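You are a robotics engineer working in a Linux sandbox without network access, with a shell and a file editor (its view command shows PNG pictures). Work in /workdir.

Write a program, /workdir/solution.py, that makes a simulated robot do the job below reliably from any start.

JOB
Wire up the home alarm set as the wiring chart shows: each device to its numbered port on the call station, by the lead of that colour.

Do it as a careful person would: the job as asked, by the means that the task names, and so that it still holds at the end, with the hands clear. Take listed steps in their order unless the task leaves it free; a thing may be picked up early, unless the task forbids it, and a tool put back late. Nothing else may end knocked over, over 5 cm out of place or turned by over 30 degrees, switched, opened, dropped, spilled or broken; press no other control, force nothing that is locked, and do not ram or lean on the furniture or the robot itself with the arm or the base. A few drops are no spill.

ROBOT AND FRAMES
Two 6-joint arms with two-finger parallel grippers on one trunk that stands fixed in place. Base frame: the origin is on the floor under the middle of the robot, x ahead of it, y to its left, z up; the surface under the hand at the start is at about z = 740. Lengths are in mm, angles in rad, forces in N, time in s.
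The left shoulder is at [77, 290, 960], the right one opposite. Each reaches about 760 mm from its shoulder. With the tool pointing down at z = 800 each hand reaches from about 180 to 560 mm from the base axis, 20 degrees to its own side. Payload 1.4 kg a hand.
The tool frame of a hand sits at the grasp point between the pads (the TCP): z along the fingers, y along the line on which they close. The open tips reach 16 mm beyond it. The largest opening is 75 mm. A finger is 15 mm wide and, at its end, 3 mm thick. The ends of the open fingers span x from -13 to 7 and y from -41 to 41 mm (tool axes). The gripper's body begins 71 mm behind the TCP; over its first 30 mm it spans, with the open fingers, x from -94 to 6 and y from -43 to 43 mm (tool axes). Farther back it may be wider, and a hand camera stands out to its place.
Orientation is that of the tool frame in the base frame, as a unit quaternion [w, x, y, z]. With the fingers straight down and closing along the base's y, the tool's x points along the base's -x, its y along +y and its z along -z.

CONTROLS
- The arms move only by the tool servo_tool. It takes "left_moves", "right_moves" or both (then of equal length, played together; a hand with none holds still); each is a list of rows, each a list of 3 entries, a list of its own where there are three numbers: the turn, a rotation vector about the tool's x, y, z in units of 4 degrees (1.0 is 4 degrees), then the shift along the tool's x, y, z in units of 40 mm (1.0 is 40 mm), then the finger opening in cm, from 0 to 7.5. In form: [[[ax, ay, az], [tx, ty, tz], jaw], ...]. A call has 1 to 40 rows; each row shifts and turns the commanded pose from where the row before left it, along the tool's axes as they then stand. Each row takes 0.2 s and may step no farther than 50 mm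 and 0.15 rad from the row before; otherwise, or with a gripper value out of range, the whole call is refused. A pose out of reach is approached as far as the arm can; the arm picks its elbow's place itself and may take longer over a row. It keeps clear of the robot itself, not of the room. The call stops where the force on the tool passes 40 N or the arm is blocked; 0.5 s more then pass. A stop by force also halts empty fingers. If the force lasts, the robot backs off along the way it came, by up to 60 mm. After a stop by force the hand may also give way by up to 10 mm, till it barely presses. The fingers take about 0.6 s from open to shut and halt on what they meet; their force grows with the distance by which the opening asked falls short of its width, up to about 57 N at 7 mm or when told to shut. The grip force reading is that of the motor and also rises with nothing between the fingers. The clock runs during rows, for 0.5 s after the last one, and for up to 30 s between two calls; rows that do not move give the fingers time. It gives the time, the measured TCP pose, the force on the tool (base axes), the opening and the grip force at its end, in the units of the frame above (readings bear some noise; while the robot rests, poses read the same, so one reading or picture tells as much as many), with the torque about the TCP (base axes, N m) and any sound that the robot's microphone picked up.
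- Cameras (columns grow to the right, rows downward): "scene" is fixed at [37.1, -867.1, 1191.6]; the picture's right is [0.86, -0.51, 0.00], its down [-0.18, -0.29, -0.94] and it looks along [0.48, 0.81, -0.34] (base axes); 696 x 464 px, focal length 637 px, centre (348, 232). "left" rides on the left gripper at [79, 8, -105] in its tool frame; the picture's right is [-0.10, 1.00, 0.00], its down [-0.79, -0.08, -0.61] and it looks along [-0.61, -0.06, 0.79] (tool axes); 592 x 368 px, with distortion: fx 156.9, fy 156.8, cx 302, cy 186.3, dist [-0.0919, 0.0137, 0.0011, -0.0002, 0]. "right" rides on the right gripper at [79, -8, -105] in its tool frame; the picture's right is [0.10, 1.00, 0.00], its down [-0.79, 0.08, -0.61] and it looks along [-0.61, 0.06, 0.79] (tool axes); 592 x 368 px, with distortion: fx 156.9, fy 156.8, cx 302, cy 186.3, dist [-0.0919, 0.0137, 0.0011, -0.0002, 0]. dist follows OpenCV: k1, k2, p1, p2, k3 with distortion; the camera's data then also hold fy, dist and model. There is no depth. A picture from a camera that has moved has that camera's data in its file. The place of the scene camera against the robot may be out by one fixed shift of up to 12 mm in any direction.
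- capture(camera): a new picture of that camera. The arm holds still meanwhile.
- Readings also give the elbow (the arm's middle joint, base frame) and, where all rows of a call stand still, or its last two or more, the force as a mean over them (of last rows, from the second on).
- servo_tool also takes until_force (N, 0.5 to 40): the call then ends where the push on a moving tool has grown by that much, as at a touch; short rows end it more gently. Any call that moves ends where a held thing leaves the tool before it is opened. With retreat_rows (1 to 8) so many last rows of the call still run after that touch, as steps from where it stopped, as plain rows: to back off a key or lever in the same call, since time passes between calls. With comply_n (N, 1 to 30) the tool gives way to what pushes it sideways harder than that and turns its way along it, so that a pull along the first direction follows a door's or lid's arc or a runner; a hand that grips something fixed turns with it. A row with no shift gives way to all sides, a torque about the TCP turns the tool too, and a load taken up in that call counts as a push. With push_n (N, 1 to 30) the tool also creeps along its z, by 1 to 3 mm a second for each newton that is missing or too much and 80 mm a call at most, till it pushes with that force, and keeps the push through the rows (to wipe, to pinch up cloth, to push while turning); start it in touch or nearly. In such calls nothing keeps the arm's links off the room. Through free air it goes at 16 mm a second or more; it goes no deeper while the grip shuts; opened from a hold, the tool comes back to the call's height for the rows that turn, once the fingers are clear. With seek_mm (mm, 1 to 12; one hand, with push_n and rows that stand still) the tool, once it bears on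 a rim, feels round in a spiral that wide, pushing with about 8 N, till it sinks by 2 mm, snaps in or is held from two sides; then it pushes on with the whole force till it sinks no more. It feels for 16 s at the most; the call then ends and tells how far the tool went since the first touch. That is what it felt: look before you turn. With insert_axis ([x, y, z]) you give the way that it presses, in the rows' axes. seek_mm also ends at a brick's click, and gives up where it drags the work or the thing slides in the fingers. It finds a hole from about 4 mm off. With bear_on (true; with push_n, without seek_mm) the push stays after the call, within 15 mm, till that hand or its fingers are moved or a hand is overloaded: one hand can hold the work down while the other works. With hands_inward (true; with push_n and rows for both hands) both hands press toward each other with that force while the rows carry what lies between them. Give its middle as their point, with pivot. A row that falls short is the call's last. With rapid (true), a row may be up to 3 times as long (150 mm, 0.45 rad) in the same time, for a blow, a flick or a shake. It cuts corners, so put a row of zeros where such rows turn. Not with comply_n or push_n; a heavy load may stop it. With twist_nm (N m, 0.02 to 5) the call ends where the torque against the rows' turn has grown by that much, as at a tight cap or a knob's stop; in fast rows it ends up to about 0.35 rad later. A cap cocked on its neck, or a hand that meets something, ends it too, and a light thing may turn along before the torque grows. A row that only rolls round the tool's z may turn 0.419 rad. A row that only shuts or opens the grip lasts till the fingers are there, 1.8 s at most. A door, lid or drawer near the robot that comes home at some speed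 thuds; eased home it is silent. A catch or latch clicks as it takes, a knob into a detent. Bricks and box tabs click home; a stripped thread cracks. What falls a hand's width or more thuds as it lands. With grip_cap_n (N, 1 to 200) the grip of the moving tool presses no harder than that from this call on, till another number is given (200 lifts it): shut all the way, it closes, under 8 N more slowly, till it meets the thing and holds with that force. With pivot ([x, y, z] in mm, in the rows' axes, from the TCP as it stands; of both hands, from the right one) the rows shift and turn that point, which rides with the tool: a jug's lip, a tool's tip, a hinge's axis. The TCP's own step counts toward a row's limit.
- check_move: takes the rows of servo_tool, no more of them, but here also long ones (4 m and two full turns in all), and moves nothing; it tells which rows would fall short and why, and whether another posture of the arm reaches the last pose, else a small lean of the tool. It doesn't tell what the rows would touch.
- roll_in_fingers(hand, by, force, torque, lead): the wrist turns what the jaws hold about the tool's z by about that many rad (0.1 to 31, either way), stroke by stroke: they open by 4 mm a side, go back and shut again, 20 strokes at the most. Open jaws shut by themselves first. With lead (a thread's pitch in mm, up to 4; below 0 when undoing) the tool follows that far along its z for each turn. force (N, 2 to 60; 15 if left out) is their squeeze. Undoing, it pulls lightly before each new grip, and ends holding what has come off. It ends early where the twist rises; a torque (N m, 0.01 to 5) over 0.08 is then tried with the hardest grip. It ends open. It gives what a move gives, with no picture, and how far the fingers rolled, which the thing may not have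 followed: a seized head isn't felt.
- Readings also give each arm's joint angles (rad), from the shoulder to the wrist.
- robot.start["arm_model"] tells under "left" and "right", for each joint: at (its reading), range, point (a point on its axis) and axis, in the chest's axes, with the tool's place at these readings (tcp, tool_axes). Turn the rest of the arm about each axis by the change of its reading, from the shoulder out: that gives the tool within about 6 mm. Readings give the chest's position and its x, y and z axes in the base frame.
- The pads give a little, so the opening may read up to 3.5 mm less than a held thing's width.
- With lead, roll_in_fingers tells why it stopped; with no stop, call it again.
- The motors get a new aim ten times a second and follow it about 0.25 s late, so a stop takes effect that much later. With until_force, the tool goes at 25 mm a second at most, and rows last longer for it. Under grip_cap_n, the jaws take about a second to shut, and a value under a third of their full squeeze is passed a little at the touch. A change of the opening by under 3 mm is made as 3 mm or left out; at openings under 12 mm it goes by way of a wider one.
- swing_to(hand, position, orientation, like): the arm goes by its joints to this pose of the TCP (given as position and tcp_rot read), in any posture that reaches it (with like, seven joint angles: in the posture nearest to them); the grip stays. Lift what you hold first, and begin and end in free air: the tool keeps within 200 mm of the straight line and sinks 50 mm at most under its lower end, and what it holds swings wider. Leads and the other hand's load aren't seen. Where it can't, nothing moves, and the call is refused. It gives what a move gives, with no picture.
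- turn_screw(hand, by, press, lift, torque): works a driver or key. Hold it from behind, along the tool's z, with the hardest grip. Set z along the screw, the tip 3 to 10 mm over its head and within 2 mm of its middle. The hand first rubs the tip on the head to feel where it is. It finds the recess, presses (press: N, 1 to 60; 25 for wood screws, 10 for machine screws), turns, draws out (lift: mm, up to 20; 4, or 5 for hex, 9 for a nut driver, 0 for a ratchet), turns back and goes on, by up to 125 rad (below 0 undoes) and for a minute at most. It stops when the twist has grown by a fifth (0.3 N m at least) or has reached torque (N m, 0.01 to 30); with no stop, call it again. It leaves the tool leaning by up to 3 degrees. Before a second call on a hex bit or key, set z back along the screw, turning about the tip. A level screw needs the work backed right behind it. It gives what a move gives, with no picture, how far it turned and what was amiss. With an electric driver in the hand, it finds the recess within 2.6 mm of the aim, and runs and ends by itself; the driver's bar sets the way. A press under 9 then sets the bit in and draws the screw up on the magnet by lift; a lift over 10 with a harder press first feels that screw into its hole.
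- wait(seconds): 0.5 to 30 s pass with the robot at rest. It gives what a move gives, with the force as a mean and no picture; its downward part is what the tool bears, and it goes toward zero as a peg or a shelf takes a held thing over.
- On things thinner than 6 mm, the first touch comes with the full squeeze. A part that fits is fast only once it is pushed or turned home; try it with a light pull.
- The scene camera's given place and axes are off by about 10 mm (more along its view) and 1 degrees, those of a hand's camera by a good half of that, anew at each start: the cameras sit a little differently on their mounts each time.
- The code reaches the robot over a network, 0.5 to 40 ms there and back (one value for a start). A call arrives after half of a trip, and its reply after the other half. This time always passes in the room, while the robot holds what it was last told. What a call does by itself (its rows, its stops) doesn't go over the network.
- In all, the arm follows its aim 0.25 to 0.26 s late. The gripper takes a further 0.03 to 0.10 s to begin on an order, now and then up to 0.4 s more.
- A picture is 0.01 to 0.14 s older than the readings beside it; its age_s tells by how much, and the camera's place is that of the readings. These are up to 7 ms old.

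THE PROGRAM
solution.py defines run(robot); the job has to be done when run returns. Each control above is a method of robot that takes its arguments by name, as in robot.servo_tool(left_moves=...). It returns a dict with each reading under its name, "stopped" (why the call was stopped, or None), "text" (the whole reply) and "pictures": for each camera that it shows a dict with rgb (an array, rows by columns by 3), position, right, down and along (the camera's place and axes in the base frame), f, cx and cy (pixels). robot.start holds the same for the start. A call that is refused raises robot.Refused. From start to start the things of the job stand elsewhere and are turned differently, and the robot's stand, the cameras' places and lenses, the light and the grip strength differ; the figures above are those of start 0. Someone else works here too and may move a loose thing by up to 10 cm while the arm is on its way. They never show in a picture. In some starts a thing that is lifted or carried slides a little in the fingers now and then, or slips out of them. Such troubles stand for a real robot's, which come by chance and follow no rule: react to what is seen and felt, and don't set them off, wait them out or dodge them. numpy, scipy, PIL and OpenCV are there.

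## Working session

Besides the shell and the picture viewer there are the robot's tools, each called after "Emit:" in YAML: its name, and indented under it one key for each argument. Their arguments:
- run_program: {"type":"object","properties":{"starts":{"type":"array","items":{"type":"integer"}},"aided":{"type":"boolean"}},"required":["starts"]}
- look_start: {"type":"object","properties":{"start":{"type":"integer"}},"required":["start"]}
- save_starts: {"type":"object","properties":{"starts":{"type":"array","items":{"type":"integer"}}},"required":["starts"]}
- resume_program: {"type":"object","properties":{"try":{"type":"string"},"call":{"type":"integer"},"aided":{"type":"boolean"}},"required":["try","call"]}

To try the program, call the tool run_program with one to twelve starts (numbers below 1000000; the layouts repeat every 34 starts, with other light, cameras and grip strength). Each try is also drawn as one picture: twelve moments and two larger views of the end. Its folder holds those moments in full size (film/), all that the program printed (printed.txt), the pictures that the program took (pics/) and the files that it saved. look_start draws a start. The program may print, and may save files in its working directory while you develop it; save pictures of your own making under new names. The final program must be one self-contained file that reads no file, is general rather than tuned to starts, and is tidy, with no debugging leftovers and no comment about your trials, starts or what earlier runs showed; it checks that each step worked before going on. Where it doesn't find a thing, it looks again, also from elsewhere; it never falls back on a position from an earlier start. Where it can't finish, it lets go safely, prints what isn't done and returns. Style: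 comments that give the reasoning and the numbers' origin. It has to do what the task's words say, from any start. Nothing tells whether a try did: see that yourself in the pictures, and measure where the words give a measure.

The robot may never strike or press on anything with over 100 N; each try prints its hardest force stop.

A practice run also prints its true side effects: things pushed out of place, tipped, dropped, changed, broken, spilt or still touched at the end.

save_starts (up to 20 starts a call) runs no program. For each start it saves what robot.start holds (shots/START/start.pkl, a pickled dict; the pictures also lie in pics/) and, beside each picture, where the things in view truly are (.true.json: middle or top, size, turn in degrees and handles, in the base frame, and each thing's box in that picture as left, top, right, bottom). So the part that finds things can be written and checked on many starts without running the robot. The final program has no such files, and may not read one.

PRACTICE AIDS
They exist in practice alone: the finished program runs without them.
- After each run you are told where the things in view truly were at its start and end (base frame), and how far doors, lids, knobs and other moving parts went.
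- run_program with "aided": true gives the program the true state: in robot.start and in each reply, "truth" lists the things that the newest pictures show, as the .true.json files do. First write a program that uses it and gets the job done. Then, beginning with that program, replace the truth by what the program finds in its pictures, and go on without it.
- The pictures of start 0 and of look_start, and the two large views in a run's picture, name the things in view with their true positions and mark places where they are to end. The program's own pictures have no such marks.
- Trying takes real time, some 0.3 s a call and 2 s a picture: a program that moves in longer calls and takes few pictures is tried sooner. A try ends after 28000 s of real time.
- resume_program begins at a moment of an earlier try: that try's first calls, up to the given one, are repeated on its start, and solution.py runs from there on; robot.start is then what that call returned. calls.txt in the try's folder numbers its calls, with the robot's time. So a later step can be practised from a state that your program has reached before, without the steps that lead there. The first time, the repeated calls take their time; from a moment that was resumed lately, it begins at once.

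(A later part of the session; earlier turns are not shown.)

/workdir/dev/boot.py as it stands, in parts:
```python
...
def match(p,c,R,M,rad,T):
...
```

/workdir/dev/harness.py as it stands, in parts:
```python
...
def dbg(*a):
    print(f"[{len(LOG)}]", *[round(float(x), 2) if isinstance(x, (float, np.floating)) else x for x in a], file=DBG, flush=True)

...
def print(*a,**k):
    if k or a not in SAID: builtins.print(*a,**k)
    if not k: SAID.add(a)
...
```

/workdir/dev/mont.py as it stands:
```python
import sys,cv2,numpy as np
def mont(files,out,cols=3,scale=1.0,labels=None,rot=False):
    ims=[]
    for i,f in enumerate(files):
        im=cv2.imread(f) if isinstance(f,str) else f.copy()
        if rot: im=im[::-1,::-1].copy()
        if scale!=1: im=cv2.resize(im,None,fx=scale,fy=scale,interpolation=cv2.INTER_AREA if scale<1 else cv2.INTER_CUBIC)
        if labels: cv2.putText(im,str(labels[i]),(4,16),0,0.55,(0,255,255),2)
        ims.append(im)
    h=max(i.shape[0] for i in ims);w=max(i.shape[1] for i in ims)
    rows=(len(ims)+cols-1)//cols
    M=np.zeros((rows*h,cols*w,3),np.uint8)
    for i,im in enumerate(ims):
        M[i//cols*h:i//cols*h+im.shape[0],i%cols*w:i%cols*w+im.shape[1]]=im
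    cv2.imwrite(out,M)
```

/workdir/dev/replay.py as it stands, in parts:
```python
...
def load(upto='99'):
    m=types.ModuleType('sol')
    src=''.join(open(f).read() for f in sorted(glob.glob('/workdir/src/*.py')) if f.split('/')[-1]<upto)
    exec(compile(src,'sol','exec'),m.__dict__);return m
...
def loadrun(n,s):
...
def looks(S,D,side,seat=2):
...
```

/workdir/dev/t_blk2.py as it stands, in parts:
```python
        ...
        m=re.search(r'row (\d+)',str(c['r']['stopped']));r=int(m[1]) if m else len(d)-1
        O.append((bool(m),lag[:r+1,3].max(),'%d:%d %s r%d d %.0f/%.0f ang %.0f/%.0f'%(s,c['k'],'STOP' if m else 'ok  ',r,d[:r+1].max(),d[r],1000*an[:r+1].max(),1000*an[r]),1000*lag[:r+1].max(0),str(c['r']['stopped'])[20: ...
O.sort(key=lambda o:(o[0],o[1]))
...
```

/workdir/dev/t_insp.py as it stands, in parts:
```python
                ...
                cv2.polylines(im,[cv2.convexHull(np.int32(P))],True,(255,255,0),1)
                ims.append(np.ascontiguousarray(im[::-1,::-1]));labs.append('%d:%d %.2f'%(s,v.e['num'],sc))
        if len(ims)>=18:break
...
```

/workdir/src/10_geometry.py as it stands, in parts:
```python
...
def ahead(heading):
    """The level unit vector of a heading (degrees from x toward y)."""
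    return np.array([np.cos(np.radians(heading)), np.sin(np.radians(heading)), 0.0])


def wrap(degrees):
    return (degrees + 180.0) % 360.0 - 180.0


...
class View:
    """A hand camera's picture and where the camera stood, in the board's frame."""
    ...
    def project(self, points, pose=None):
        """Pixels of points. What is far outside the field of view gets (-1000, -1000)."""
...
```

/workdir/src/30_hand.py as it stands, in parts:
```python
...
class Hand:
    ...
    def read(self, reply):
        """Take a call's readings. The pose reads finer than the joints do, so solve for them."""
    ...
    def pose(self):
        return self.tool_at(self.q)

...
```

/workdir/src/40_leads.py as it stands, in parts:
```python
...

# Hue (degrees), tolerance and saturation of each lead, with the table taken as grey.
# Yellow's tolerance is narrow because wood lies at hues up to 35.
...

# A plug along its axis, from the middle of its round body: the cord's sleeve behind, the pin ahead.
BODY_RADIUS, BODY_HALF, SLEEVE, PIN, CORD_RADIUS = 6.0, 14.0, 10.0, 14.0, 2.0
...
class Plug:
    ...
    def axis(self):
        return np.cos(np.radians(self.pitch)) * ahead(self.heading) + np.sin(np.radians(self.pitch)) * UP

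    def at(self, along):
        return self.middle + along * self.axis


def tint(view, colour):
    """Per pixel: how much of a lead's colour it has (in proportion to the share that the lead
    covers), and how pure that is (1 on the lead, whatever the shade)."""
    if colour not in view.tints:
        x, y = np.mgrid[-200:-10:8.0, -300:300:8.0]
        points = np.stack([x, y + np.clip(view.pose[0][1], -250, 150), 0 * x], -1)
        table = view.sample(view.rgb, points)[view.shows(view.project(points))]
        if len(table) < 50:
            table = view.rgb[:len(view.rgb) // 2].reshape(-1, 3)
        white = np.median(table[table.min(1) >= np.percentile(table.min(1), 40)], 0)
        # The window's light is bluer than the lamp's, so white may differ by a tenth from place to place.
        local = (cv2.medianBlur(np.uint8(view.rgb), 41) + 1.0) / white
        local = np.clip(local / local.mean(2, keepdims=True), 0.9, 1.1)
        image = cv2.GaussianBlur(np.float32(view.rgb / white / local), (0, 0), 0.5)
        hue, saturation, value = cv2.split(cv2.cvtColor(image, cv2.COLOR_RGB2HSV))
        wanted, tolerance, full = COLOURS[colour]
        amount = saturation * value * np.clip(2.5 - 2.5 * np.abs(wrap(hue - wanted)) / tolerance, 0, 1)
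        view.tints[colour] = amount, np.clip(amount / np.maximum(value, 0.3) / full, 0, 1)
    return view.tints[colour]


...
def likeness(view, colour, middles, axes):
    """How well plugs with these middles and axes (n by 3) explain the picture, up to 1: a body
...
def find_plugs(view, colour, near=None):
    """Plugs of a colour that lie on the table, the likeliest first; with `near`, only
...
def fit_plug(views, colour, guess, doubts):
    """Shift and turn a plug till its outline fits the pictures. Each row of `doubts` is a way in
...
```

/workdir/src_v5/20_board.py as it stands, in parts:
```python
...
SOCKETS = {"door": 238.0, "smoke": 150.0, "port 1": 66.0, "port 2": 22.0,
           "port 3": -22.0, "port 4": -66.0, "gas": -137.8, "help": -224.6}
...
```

View /workdir/view/m.png

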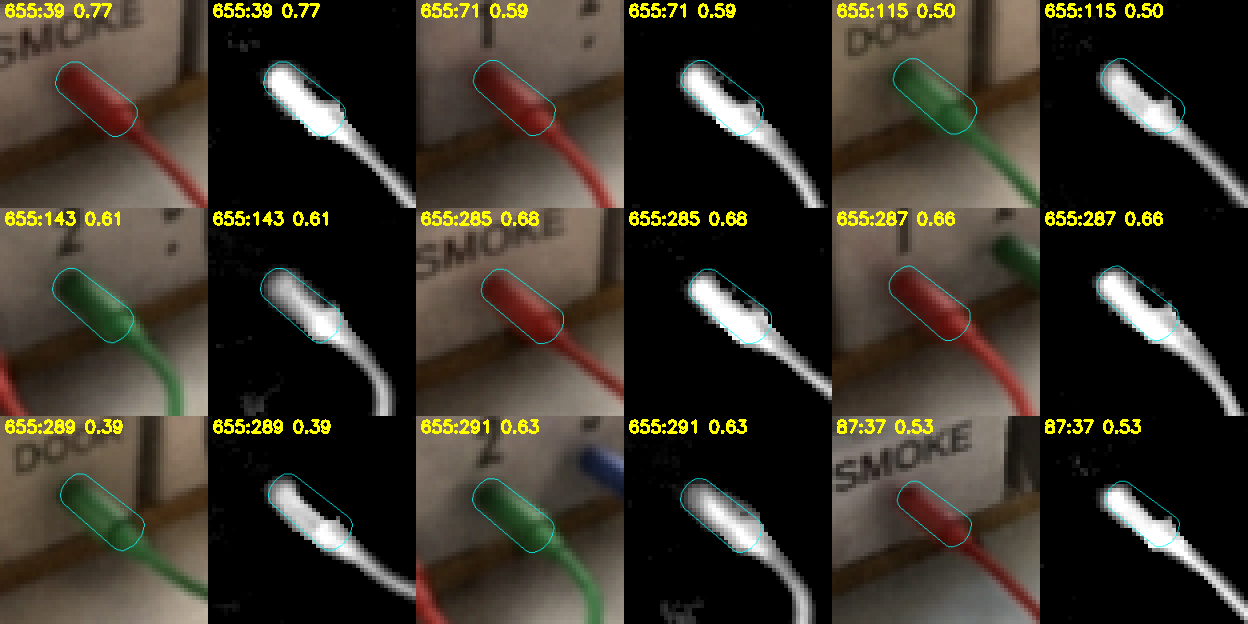

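```bash
cd /workdir && python - <<'E'
import glob,re,numpy as np
H=[];C=[];SV=[]
for f in sorted(glob.glob('runs/029*/dbg.txt')+glob.glob('runs/03*/dbg.txt')):
    for l in open(f):
        if ' hover ' in l:
            m=re.search(r', (-?\d+), ([\d.]+)\)',l)
            if m:
                H.append(float(m.group(2)))
                if H[-1]<0.62: print(f.split('/')[1],l.strip())
            else: print(f.split('/')[1],l.strip())
        if '] cord 0' in l or '] cord 1' in l: C.append(float(l.split()[2]))
        if ' survey ' in l:
            sc=[float(x) for x in re.findall(r'\), -?\d+, ([\d.]+), \d+\)',l)]
            SV+=sc
            if (not sc or min(sc)<0.6) and ('029' in f or '031' in f): print(f.split('/')[1],l.strip())
print(len(H),np.percentile(H,[1,5,25,50]));print(len(C),np.percentile(C,[1,5,10,25,50]));print(len(SV),np.percentile(SV,[1,5,25,50]))
E
python dev/sum.py 31
```

```text
030_start60 [163] hover 3 []
030_start61 [223] hover 0 []
032_start87 [13] hover 17 [(array([0. , 3.2]), 3, 0.44)]
032_start87 [85] hover 11 [(array([ 0.9, -0.8]), 2, 0.54)]
303 [0.7608 0.84   0.92   0.98  ]
185 [0.   0.   0.01 0.18 0.96]
769 [0.4168 0.63   0.87   0.95  ]
100: 32:stop(blocked) S S 71:tow g S S 181:no 183:no 189:gap4.6/1.01 S S 237:tow b 251:handy 0 21 S S 314:gap3.1/0.92 (330 calls)
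211: S S 69:tow g S 133:MISS S S S 216:tow b S S 306:gap3.7/1.0 (313 calls)
322: S S 69:tow g S 131:MISS S 158:tow y S S 230:tow b S S (317 calls)
433: S S 71:tow g S S S S 208:tow b 243:no S S (301 calls)
544: S S 71:tow g 106:no 108:no 114:gap6.1/0.95 S S S S 223:tow b 260:no 262:no 268:gap3.9/1.01 273:no S S (327 calls)
655: S S 71:gap-0.4/0.59 75:tow g S 115:gap1.6/0.5 S S S 214:tow b S S 289:gap0.9/0.39 (301 calls)
766: S S 73:tow g S S 157:tow y S S 231:tow b 247:tow b S S 328:gap3.6/0.79 (342 calls)
877: S 66:no 68:no 74:gap4.9/0.9 S 88:tow g 125:no 127:no 133:gap4.2/0.85 S S 182:handy 1 30 S S 240:tow b 256:tow b 272:handy 0 21 S S 329:gap4.0/0.86 (347 calls)
988: 13:handy 0 21 39:MISS 47:MISS S 67:tow r S 120:tow g S S S S 261:tow b S S (348 calls)
1099: 13:handy 1 30 S S S S S 164:tow y S 208:tow b 247:no 249:no S S 307:gap3.4/0.99 (312 calls)
ctl mean [-0.5 -0.1 -0.3] sd [1.1 1.  1.1] max [3.4 3.4 3.8]
down mean [-0.1  0.   2.9] sd [1.2 1.1 0.8] bad 2 of 106
```

```bash
cd /workdir && grep -h "survey\|hover" runs/032_start87/dbg.txt runs/031_start655/dbg.txt | cut -c1-200 | head -50; cat > dev/t_hov.py <<'E'
import sys;sys.path.insert(0,'dev')
from replay import *
from mont import mont
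S=load();ims=[];labs=[]
for a in sys.argv[1:]:
    n,s,call,colour=a.split(':');n,s,call=int(n),int(s),int(call);D=loadrun(n,s)
    for H,v in looks(S,D,'left'):
        if v.e['num']==call:
            plug=min(S.find_plugs(v,colour),key=lambda p:np.linalg.norm(p.middle[:2]-H.pose[0][:2]))
            c=np.rint(v.project(plug.middle)).astype(int);Z=5;R=26
            for src in (v.rgb[...,::-1]*1.2,np.repeat(S.tint(v,colour)[1][...,None],3,2)*255,np.repeat(S.tint(v,colour)[0][...,None],3,2)*300):
                im=cv2.resize(np.uint8(np.clip(src,0,255))[c[1]-R:c[1]+R,c[0]-R:c[0]+R],None,fx=Z,fy=Z,interpolation=cv2.INTER_NEAREST)
                ims.append(np.ascontiguousarray(im[::-1,::-1]));labs.append('%d:%d %.2f'%(s,v.e['num'],plug.score))
            print(v.rgb[c[1],c[0]-8:c[0]+9].astype(int).tolist())
            break
mont(ims,'/workdir/view/m.png',6,0.8,labs)
E
python dev/t_hov.py 32:87:13:red 32:87:85:green
```

```text
[11] survey red 1 [(array([-52., 221.]), 2, 0.89, 47), (array([-52., 272.]), 2, 0.79, 47)]
[13] hover 17 [(array([0. , 3.2]), 3, 0.44)]
[39] survey red 1 [(array([-51., 270.]), 24, 0.92, 47)]
[41] hover 7 [(array([0. , 0.3]), -2, 0.83)]
[69] survey green 2 [(array([180., 305.]), 38, 0.81, 47)]
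[83] survey green 1 [(array([-24., 297.]), 16, 0.86, 47), (array([-51., 314.]), 5, 0.8, 47)]
[85] hover 11 [(array([ 0.9, -0.8]), 2, 0.54)]
[126] survey green 1 [(array([-12., 287.]), 78, 1.0, 47)]
[140] survey green 1 [(array([-63., 413.]), 52, 0.99, 47)]
[142] hover 0 [(array([-1.7,  4.7]), 0, 0.84)]
[163] survey green 2 [(array([-50.,  16.]), -79, 0.65, 47)]
[172] survey green 2 [(array([-50.,  16.]), -80, 0.7, 47)]
[183] survey green 3 [(array([-50.,  14.]), -81, 0.71, 47)]
[194] survey green 3 [(array([-51.,  15.]), -82, 0.67, 47)]
[207] survey green 4 [(array([-51.,  15.]), -80, 0.72, 47)]
[230] survey yellow 1 [(array([-121., -318.]), -25, 1.0, 33), (array([ -99., -271.]), -25, 1.0, 39)]
[232] hover 9 [(array([0.8, 0.2]), -1, 1.0)]
[251] survey yellow 1 [(array([ -87., -224.]), -13, 1.01, 41), (array([-121., -318.]), -35, 1.0, 47)]
[253] hover 12 [(array([0.7, 0.2]), 0, 0.99)]
[279] survey yellow 1 [(array([-118., -314.]), -61, 0.97, 47)]
[281] hover 0 [(array([-0.5, -1.3]), 0, 0.95)]
[309] survey blue 2 [(array([ 209., -447.]), -36, 0.92, 47), (array([ 238., -403.]), -35, 0.85, 47)]
[324] survey blue 1 [(array([ -59., -339.]), 1, 0.96, 47), (array([ -79., -361.]), 19, 0.95, 47)]
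[326] hover 6 [(array([0.4, 0.4]), 1, 0.92)]
[347] survey blue 2 [(array([ -63., -335.]), -25, 0.99, 47), (array([ -67., -273.]), 23, 0.99, 47)]
[349] hover 4 [(array([1.1, 0.7]), -1, 0.99)]
[375] survey blue 1 [(array([ -34., -183.]), 27, 0.74, 47)]
[389] survey blue 1 [(array([ -61., -206.]), 85, 0.97, 47), (array([ -75., -271.]), -118, 0.69, 22)]
[406] survey blue 2 [(array([ -64., -441.]), -30, 1.01, 47)]
[408] hover 0 [(array([ 0.4, -3.2]), 0, 0.98)]
[457] survey green 5 [(array([-94., 396.]), 105, 1.0, 47)]
[479] survey green 5 [(array([-71., 396.]), 66, 1.01, 45)]
[481] hover 0 [(array([1.3, 3.8]), -1, 0.94)]
[11] survey red 1 [(array([-54., 240.]), -3, 0.86, 47), (array([-51., 292.]), -3, 0.85, 47)]
[13] hover 18 [(array([ 0.9, -0.6]), -1, 0.84)]
[41] survey red 1 [(array([-50., 288.]), 28, 0.93, 47)]
[43] hover 4 [(array([0.3, 0.7]), -1, 0.9)]
[75] survey green 2 [(array([119., 369.]), 8, 0.8, 47), (array([111., 421.]), 8, 0.77, 47)]
[89] survey green 1 [(array([-66., 364.]), 21, 0.94, 36), (array([-74., 293.]), 18, 0.92, 35)]
[91] hover 7 [(array([0.3, 0.6]), 0, 0.85)]
[117] survey green 1 [(array([-66., 364.]), 31, 0.96, 47)]
[119] hover 0 [(array([1.1, 0.3]), -1, 0.9)]
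[156] survey yellow 2 [(array([  -7., -311.]), 9, 1.01, 47), (array([   2., -362.]), 9, 1.01, 47)]
[158] hover 13 [(array([0.8, 1.2]), 0, 1.0)]
[184] survey yellow 1 [(array([ -35., -334.]), -42, 0.88, 47)]
[186] hover 0 [(array([ 3.9, -2.1]), -1, 1.01)]
[214] survey blue 2 [(array([ 223., -331.]), 37, 0.87, 47), (array([ 255., -372.]), 37, 0.82, 47)]
[228] survey blue 1 [(array([ -90., -314.]), -37, 1.0, 47), (array([ -84., -341.]), -21, 1.0, 47)]
[230] hover 4 [(array([ 0.3, -0. ]), 0, 0.99)]
[256] survey blue 1 [(array([ -82., -342.]), -37, 1.01, 47)]
[[75, 40, 38], [87, 45, 46], [106, 63, 63], [97, 50, 50], [89, 36, 35], [89, 31, 27], [94, 34, 28], [103, 43, 36], [98, 40, 32], [85, 38, 30], [76, 46, 37], [69, 53, 44], [66, 57, 45], [65, 58, 46], [67, 58, 47], [70, 62, 50], [72, 64, 53]]
[[41, 40, 32], [38, 36, 29], [34, 35, 26], [31, 38, 25], [42, 60, 40], [39, 66, 43], [39, 71, 46], [37, 71, 44], [33, 68, 39], [33, 68, 35], [37, 69, 37], [48, 76, 44], [53, 79, 46], [44, 68, 37], [44, 61, 37], [49, 54, 36], [57, 55, 41]]
```

View /workdir/view/m.png

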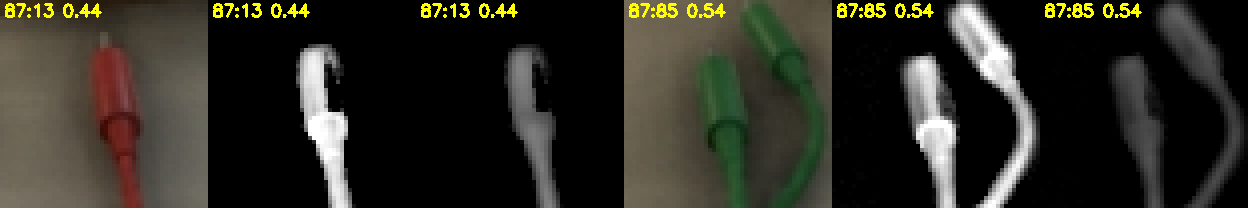

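```bash
cd /workdir && nproc && cat > dev/mkviews.py <<'E'
import sys;sys.path.insert(0,'dev')
from replay import *
import re,os
from multiprocessing import Pool
COL={'smoke':'red','port 1':'red','door':'green','port 2':'green','gas':'yellow','port 4':'yellow','help':'blue','port 3':'blue'}
def job(a):
    cv2.setNumThreads(1)
    d,side=a;S=load();n,s=int(d.split('/')[-1][:3]),int(d.split('start')[1]);D=loadrun(n,s);want={};colour=None
    for l in open(d+'/dbg.txt'):
        m=re.match(r'\[(\d+)\] (\w+) (.*)',l)
        if not m: continue
        k=int(m.group(1))
        if m.group(2)=='survey': colour=m.group(3).split()[0];want[k]=('survey',colour,None)
        if m.group(2)=='hover': want[k]=('hover',colour,None)
        if m.group(2)=='gap': so=m.group(3).split(' [')[0];want[k]=('gap',COL[so],so)
    out=[]
    for H,v in looks(S,D,side):
        if v.e['num'] in want:
            out.append(dict(run=n,start=s,call=v.e['num'],kind=want[v.e['num']],pic={k:x for k,x in v.e['r']['pictures'][side].items()},file=v.e['file'],pose=v.pose,tcp=H.pose,truth=v.e['r'].get('truth'),state=H.state.copy()))
    return out
if __name__=='__main__':
    ds=[d for p in sys.argv[1:] for d in sorted(glob.glob('/workdir/runs/%s_*'%p))]
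    with Pool(os.cpu_count()) as P: R=sum(P.map(job,[(d,s) for d in ds for s in ('left','right')],1),[])
    pickle.dump(R,open('dev/views.pkl','wb'));print(len(R))
E
time OMP_NUM_THREADS=1 OPENBLAS_NUM_THREADS=1 python dev/mkviews.py 029 030 031 032
```

```text
2
1514
real	3m56.554s
user	7m37.550s
sys	0m6.393s
```

```bash
cd /workdir && cp -r src src_v6 && python - <<'E'
import re
p='src/40_leads.py';t=open(p).read()
old=t[t.index('# Hue (degrees), tolerance'):t.index('# A plug along its axis')]
new='''# Each lead's hues (degrees: none, full, full, none) and its saturation, with the table taken as grey.
# The window's gleam on a plug turns its hue toward blue. Wood lies between red and yellow.
COLOURS = {"red": ((-50, -35, 10, 15), 0.66), "yellow": ((35, 39, 53, 57), 0.68),
           "green": ((90, 106, 175, 190), 0.52), "blue": ((200, 210, 240, 250), 0.6)}

'''
t=t.replace(old,new)
t=t.replace('''        wanted, tolerance, full = COLOURS[colour]
        amount = saturation * value * np.clip(2.5 - 2.5 * np.abs(wrap(hue - wanted)) / tolerance, 0, 1)
''','''        hues, full = COLOURS[colour]
        amount = saturation * value * np.interp(hue, hues, [0, 1, 1, 0], period=360).astype(np.float32)
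''')
open(p,'w').write(t)
E
cat > dev/t_hue.py <<'E'
import sys;sys.path.insert(0,'dev')
from replay import *
from multiprocessing import Pool
def loaddir(d):
    m=types.ModuleType('sol');exec(compile(''.join(open(f).read() for f in sorted(glob.glob('/workdir/%s/*.py'%d))),'sol','exec'),m.__dict__);return m
A,B=loaddir('src_v6'),loaddir('src')
R=pickle.load(open('dev/views.pkl','rb'))
def job(r):
    cv2.setNumThreads(1);kind,colour,so=r['kind'];o=[]
    for S in (A,B):
        v=S.View(dict(r['pic'],rgb=cv2.imread(r['file'])[...,::-1].copy()),r['pose'])
        if kind=='gap':
            y=S.SOCKETS[so];guess=S.Plug([-17,y,S.SOCKET_Z],0);across=np.cross(guess.middle-v.pose[0],S.FORWARD)
            plug=S.fit_plug([v],colour,guess,[[6,0,0,0,0],[*across/np.linalg.norm(across),0,0]])
            o.append([(plug.middle-[-14,y,34],0,S.likeness(v,colour,plug.middle[None],plug.axis[None])[0])])
        else:
            o.append([(p.middle,p.heading,p.score) for p in S.find_plugs(v,colour,np.r_[r['tcp'][0][:2],6]+13*S.ahead(np.degrees(np.arctan2(*r['tcp'][1][1::-1,2]))) if kind=='hover' else None)])
    return o
if __name__=='__main__':
    R=[r for r in R if r['kind'][1] in sys.argv[1].split(',')]
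    with Pool(2) as P: O=P.map(job,R,8)
    pickle.dump((R,O),open('dev/hue.pkl','wb'))
E
time OMP_NUM_THREADS=1 OPENBLAS_NUM_THREADS=1 python dev/t_hue.py red,green
cat > dev/t_hue2.py <<'E'
import pickle,numpy as np
np.set_printoptions(suppress=True,precision=2,linewidth=200)
R,O=pickle.load(open('dev/hue.pkl','rb'))
for colour in sorted({r['kind'][1] for r in R}):
  for kind in ('gap','hover','survey'):
    P=[];extra=[[],[]]
    for r,(a,b) in zip(R,O):
        if r['kind'][:2]!=(kind,colour): continue
        if kind=='gap':
            if max(a[0][2],b[0][2])>0.3: P.append((a[0][2],b[0][2],np.linalg.norm(a[0][0]-b[0][0]),a[0][0][0],b[0][0][0],a[0][0][1],b[0][0][1]))
            else: extra[0].append(round(float(a[0][2]),2));extra[1].append(round(float(b[0][2]),2))
            continue
        for i,(x,y) in enumerate(((a,b),(b,a))):
            for p in x:
                q=[q for q in y if np.linalg.norm(q[0]-p[0])<8 and abs((q[1]-p[1]+180)%360-180)<30]
                if not q: extra[i].append((r['start'],r['call'],p[0][:2].round().tolist(),round(float(p[2]),2)))
                elif i==0: P.append((p[2],q[0][2],np.linalg.norm(q[0][0]-p[0])))
    P=np.array(P);print(colour,kind,len(P),'old',np.percentile(P[:,0],[0,2,10,50]),'new',np.percentile(P[:,1],[0,2,10,50]),'shift',np.percentile(P[:,2],[50,90,100]))
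    if kind=='gap': print('   absent max',[max(e or [0]) for e in extra],'x old/new',P[:,3:5].mean(0),P[:,3:5].std(0),'y',P[:,5:7].mean(0),P[:,5:7].std(0))
    else: print('   only old',len(extra[0]),[e for e in extra[0] if e[3]>0.55],'\n   only new',len(extra[1]),[e for e in extra[1] if e[3]>0.55])
E
python dev/t_hue2.py
```

```text
green gap 157 old [0.35 0.45 0.65 0.82] new [0.51 0.62 0.71 0.83] shift [0.44 1.78 5.34]
   absent max [-0.0, -0.0] x old/new [-0.28  0.23] [2.33 2.51] y [0.62 0.52] [0.62 0.44]
green hover 80 old [0.5  0.66 0.83 0.9 ] new [0.48 0.74 0.83 0.9 ] shift [0.15 0.23 6.73]
   only old 0 [] 
   only new 0 []
green survey 217 old [0.42 0.44 0.64 0.88] new [0.42 0.46 0.63 0.9 ] shift [0.17 1.25 4.3 ]
   only old 2 [] 
   only new 1 [(87, 479, [-5.0, 203.0], 0.84)]
red gap 147 old [0.38 0.51 0.71 0.91] new [0.63 0.7  0.81 0.92] shift [0.45 1.2  5.94]
   absent max [-0.0, 0.04] x old/new [-0.54 -0.13] [1.45 1.38] y [0.22 0.04] [0.72 0.52]
red hover 75 old [0.44 0.76 0.86 0.94] new [0.77 0.82 0.86 0.94] shift [0.26 0.47 4.8 ]
   only old 0 [] 
   only new 0 []
red survey 162 old [0.41 0.46 0.79 0.95] new [0.41 0.43 0.8  0.95] shift [0.2  0.53 2.03]
   only old 3 [] 
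   only new 3 []
real	1m18.065s
user	2m28.057s
sys	0m5.842s
```

```bash
cd /workdir && cat > dev/t_hue3.py <<'E'
import sys;sys.path.insert(0,'dev')
from replay import *
from mont import mont
S=load();R,O=pickle.load(open('dev/hue.pkl','rb'));L=[]
for r,(a,b) in zip(R,O):
    kind,colour,so=r['kind']
    if kind=='gap':
        if b[0][2]>0.3: off=np.array([-14,S.SOCKETS[so],34]);L.append((np.linalg.norm(a[0][0]-b[0][0])+3*(b[0][2]<0.6),r,S.Plug(a[0][0]+off,0),S.Plug(b[0][0]+off,0),a[0][2],b[0][2]))
    elif a and b:
        q=min(b,key=lambda q:np.linalg.norm(q[0]-a[0][0]));L.append((np.linalg.norm(q[0]-a[0][0])+3*(kind=='hover' and q[2]<0.7),r,S.Plug(*a[0][:2]),S.Plug(*q[:2]),a[0][2],q[2]))
ims=[];labs=[]
for d,r,pa,pb,sa,sb in sorted(L,key=lambda l:-l[0])[:12]:
    v=S.View(dict(r['pic'],rgb=cv2.imread(r['file'])[...,::-1].copy()),r['pose'])
    c=np.rint(v.project(pb.middle)).astype(int);Z=5;Rr=26
    print(r['start'],r['call'],r['kind'],pa.middle,pb.middle,round(sa,2),round(sb,2))
    for src in (v.rgb[...,::-1]*1.3,np.repeat(S.tint(v,r['kind'][1])[1][...,None],3,2)*255):
        src=cv2.copyMakeBorder(np.uint8(np.clip(src,0,255)),Rr,Rr,Rr,Rr,0)
        im=cv2.resize(src[c[1]:c[1]+2*Rr,c[0]:c[0]+2*Rr],None,fx=Z,fy=Z,interpolation=cv2.INTER_NEAREST)
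        for plug,col in ((pa,(255,0,255)),(pb,(255,255,0))):
            ang=np.linspace(0,2*np.pi,20)[:,None];ring=6*(np.cos(ang)*S.ahead(plug.heading+90)+np.sin(ang)*S.UP)
            P=(v.project(np.vstack([plug.at(-14)+ring,plug.at(14)+ring]))-c+Rr+0.5)*Z
            cv2.polylines(im,[cv2.convexHull(np.int32(P))],True,col,1)
        ims.append(np.ascontiguousarray(im[::-1,::-1]));labs.append('%d:%d %s'%(r['start'],r['call'],r['kind'][0]))
mont(ims,'/workdir/view/m.png',6,0.75,labs)
E
python dev/t_hue3.py
```

```text
87 529 ('gap', 'green', 'door') [-14.18 236.72  35.15] [-17.76 239.66  32.51] 0.35 0.51
87 437 ('gap', 'red', 'smoke') [-18.45 151.46  32.75] [-13.94 148.52  35.27] 0.38 0.71
87 124 ('gap', 'green', 'door') [-14.68 236.68  35.14] [ -9.82 237.75  34.22] 0.44 0.65
87 13 ('hover', 'red', None) [-52.14 223.82   6.  ] [-50.57 219.29   6.  ] 0.44 0.77
86 152 ('survey', 'green', None) [-47.06  30.62   6.  ] [-49.16  26.87   6.  ] 0.75 0.42
62 333 ('gap', 'green', 'door') [-17.14 239.69  32.6 ] [-13.46 238.93  33.24] 0.55 0.79
78 148 ('survey', 'green', None) [-53.34  32.87   6.  ] [-52.86  29.29   6.  ] 0.77 0.78
655 289 ('gap', 'green', 'door') [-14.88 236.87  34.96] [-14.75 239.52  32.72] 0.39 0.63
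60 364 ('gap', 'green', 'door') [-19.48 239.38  32.89] [-16.39 238.17  33.86] 0.48 0.76
27 307 ('gap', 'red', 'port 1') [-15.48  67.47  32.83] [-12.69  66.13  33.89] 0.79 0.92
87 114 ('gap', 'green', 'door') [-17.69 237.03  34.83] [-18.03 239.4   32.79] 0.48 0.78
60 366 ('gap', 'green', 'door') [-13.82 236.21  34.24] [-15.8  238.37  33.95] 0.65 0.77
```

View /workdir/view/m.png

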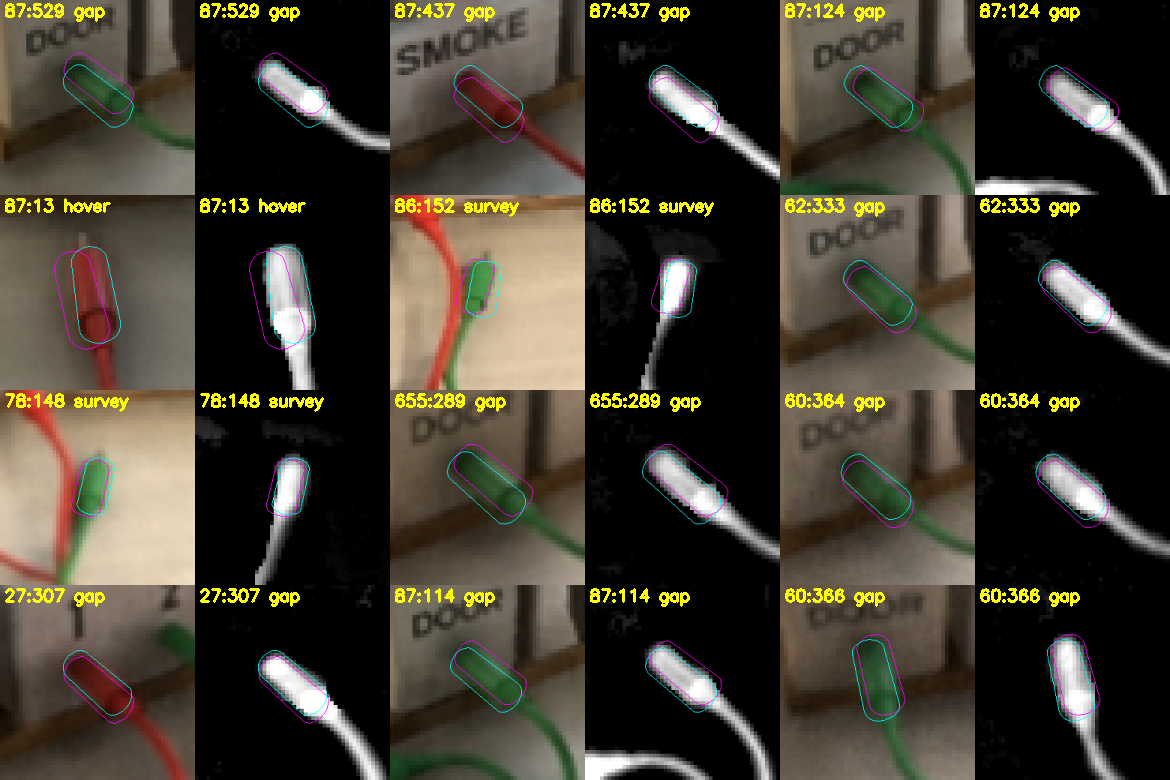

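```bash
cd /workdir && python - <<'E'
import glob,re,numpy as np
W=[];T=[]
for f in sorted(glob.glob('runs/029*/dbg.txt')+glob.glob('runs/03*/dbg.txt')):
    for l in open(f):
        if 'cord width' in l: W.append((float(l.split()[-1]),f.split('/')[1],l.split()[0]))
        m=re.match(r'\[\d+\] tip \[.*?\] ([\d.]+) \d+$',l)
        if m:T.append(float(m.group(1)))
print(sorted(w[0] for w in W));print([w for w in W if w[0]<0.8]);print(np.percentile(T,[0,1,50,100]))
E
cat exp/drop.py; grep -h "left the tool\|slip" runs/0[12]*/dbg.txt | cut -c1-220 | head
```

```text
[0.0, 0.0, 0.0, 0.0, 0.0, 0.0, 0.0, 0.0, 0.0, 0.0, 0.0, 0.0, 0.0, 0.3, 0.6, 0.7, 1.0, 1.0, 1.0, 1.2, 1.2, 1.2, 1.2, 1.2, 1.2, 1.3, 1.3, 1.3, 1.3, 1.4, 1.4, 1.4, 1.4, 1.5, 1.5, 1.7, 1.7, 1.7, 1.7, 1.8, 1.8, 1.9, 2.0, 2.0, 2.0, 2.0, 2.0, 2.0, 2.0, 2.1, 2.1, 2.1, 2.2, 2.2, 2.3, 2.3, 2.3, 2.3, 2.3, 2.3, 2.3, 2.3, 2.3, 2.3, 2.3, 2.4, 2.4, 2.4, 2.4, 2.4, 2.4, 2.4, 2.4, 2.4, 2.4, 2.5, 2.5, 2.5, 2.6, 2.6, 2.6, 2.6, 2.6, 2.6, 2.6, 2.6, 2.6, 2.6, 2.6, 2.6, 2.6, 2.7, 2.7, 2.7, 2.7, 2.7, 2.7, 2.7, 2.7, 2.7, 2.7, 2.7, 2.7, 2.8, 2.8, 2.9, 2.9, 2.9, 2.9, 3.2, 3.3, 3.5, 3.8, 4.0, 4.9, 5.1, 5.2, 5.5, 10.1, 10.1, 10.2, 10.2, 10.3, 10.3, 10.4, 10.4, 10.6, 10.6, 10.6, 10.6, 10.7, 10.7, 10.7, 10.7, 10.8]
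[(0.3, '029_start31', '[102]'), (0.6, '029_start52', '[86]'), (0.0, '030_start62', '[265]'), (0.0, '030_start64', '[658]'), (0.0, '030_start64', '[686]'), (0.0, '030_start64', '[711]'), (0.0, '030_start64', '[772]'), (0.0, '030_start64', '[878]'), (0.0, '030_start64', '[910]'), (0.0, '031_start766', '[238]'), (0.0, '031_start877', '[247]'), (0.0, '032_start78', '[435]'), (0.0, '032_start86', '[162]'), (0.0, '032_start87', '[76]'), (0.0, '032_start89', '[92]'), (0.7, '032_start91', '[296]')]
[10.1 10.1 10.4 10.7]
# DEV: let the plug fall out of the fingers at some moment of carrying it, once for some sockets
import random
_RNG = random.Random()
_enter, _dropped = Fitter.enter, set()
def enter(self, socket, held):
    hand = self.hand
    if socket not in _dropped and _RNG.random() < 0.35:
        _dropped.add(socket)
        share = _RNG.choice([0.4, 0.7, 1.0, 2.0])
        target = self.sunk(socket, held, -45, 45)
        if share < 1:
            here = hand.pose
            target = (here[0] + share * (target[0] - here[0]), here[1] @ rot(share * rot_vector(here[1].T @ target[1])))
            target[0][0] = min(target[0][0], LANE + 10)
        hand.travel(target, *([self.sunk(socket, held, -12, 2)] if share > 1 else []), step=22)
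        hand.grip(20)
        hand.grip(0)
        dbg('TROUBLE', 'DROP', socket, share)
        raise Trouble('dropped on purpose')
    return _enter(self, socket, held)
Fitter.enter = enter
[674]   ! servo_tool stopped in row 7 (left hand): the held thing left the tool; the commanded pose is now the measured one | stops so far: 51, the hardest at 40 N
[88]   ! servo_tool stopped in row 4 (left hand): the held thing left the tool; the commanded pose is now the measured one | 
```

Emit:
save_starts:
  starts: [900001,900038,812345,777777,654321,500500,424242,313131,250007,123456,99999,54321]

```text
shots/900001: start.pkl, pics/000_scene.true.json, pics/000_right.true.json, pics/000_left.true.json
shots/900038: start.pkl, pics/000_scene.true.json, pics/000_right.true.json, pics/000_left.true.json
shots/812345: start.pkl, pics/000_scene.true.json, pics/000_right.true.json, pics/000_left.true.json
shots/777777: start.pkl, pics/000_scene.true.json, pics/000_right.true.json, pics/000_left.true.json
shots/654321: start.pkl, pics/000_scene.true.json, pics/000_right.true.json, pics/000_left.true.json
shots/500500: start.pkl, pics/000_scene.true.json, pics/000_right.true.json, pics/000_left.true.json
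shots/424242: start.pkl, pics/000_scene.true.json, pics/000_right.true.json, pics/000_left.true.json
shots/313131: start.pkl, pics/000_scene.true.json, pics/000_right.true.json, pics/000_left.true.json
shots/250007: start.pkl, pics/000_scene.true.json, pics/000_right.true.json, pics/000_left.true.json
shots/123456: start.pkl, pics/000_scene.true.json, pics/000_right.true.json, pics/000_left.true.json
shots/99999: start.pkl, pics/000_scene.true.json, pics/000_right.true.json, pics/000_left.true.json
shots/54321: start.pkl, pics/000_scene.true.json, pics/000_right.true.json, pics/000_left.true.json
```

```bash
cd /workdir && python - <<'E'
import sys;sys.path.insert(0,'dev')
import cv2
from mont import mont
S=[900001, 900038, 812345, 777777, 654321, 500500, 424242, 313131, 250007, 123456, 99999, 54321]
ims=[cv2.imread('shots/%d/pics/000_scene.png'%s)[60:400,280:696].copy() for s in S]
mont(ims,'view/m.png',4,0.8,[str(s) for s in S])
E
for a in "031_start766 232 248" "031_start877 240 258" "032_start87 69 84" "032_start89 84 100"; do set -- $a; echo $1; awk -F'[][]' -v a=$2 -v b=$3 '$2>=a && $2<=b' runs/$1/dbg.txt | cut -c1-190; done
```

```text
031_start766
[233] cord 1.01 [ 0.  -4.2  0. ]
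[236] down [1.1 2.4 5.4] [-5.3  3.1  5.5]
[238] cord width 0.0
[247] survey blue 2 [(array([ 224., -420.]), 20, 0.82, 47)]
[247] tow blue 0 27 25 -25 1 50 0 [ 110.7 -460.1   18. ] [-171.2 -274.7   23. ]
031_start877
[240] survey blue 2 [(array([ 182., -368.]), 20, 0.93, 47), (array([ 200., -417.]), 20, 0.91, 47)]
[240] tow blue 1 27 10 0 1 50 0 [  89.4 -461.7   18. ] [-182.  -404.9   23. ]
[242] cord 1.02 [ 0.7 -2.2  0. ]
[245] down [0.7 1.7 2.7] [ 7.5 -1.3  6.7]
[247] cord width 0.0
[256] survey blue 2 [(array([ 182., -369.]), 20, 0.91, 47), (array([ 199., -417.]), 21, 0.88, 47), (array([ 195., -367.]), 14, 0.7, 47)]
[256] tow blue 1 27 10 0 1 50 0 [  88.9 -462.3   18. ] [-181.7 -427.3   23. ]
[258] cord 1.02 [ 0.8 -2.6  0. ]
032_start87
[69] survey green 2 [(array([180., 305.]), 38, 0.81, 47)]
[69] tow green 0 27 42 0 1 50 0 [ 77.6 319.8  18. ] [-139.5  379.2   23. ]
[71] cord 0.99 [-0.9 -1.4  0. ]
[74] down [-0.5  0.4  1.6] [-1.7  1.1  4.3]
[76] cord width 0.0
[83] survey green 1 [(array([-24., 297.]), 16, 0.86, 47), (array([-51., 314.]), 5, 0.8, 47)]
[83] handy 0 21.0
032_start89
[85] survey green 2 [(array([238., 320.]), -1, 0.69, 47)]
[85] tow green 0 31 42 0 1 50 0 [ 95.7 345.6  18. ] [-184.8  407.4   23. ]
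[87] cord 0.98 [ 0.  -0.8  0. ]
[90] down [ 0.3 -0.6  3.7] [-3.6  1.2  4.5]
[92] cord width 0.0
[100] survey green 1 [(array([-45., 358.]), -4, 0.92, 47), (array([-24., 309.]), -4, 0.87, 47)]
[100] handy 0 30.0
```

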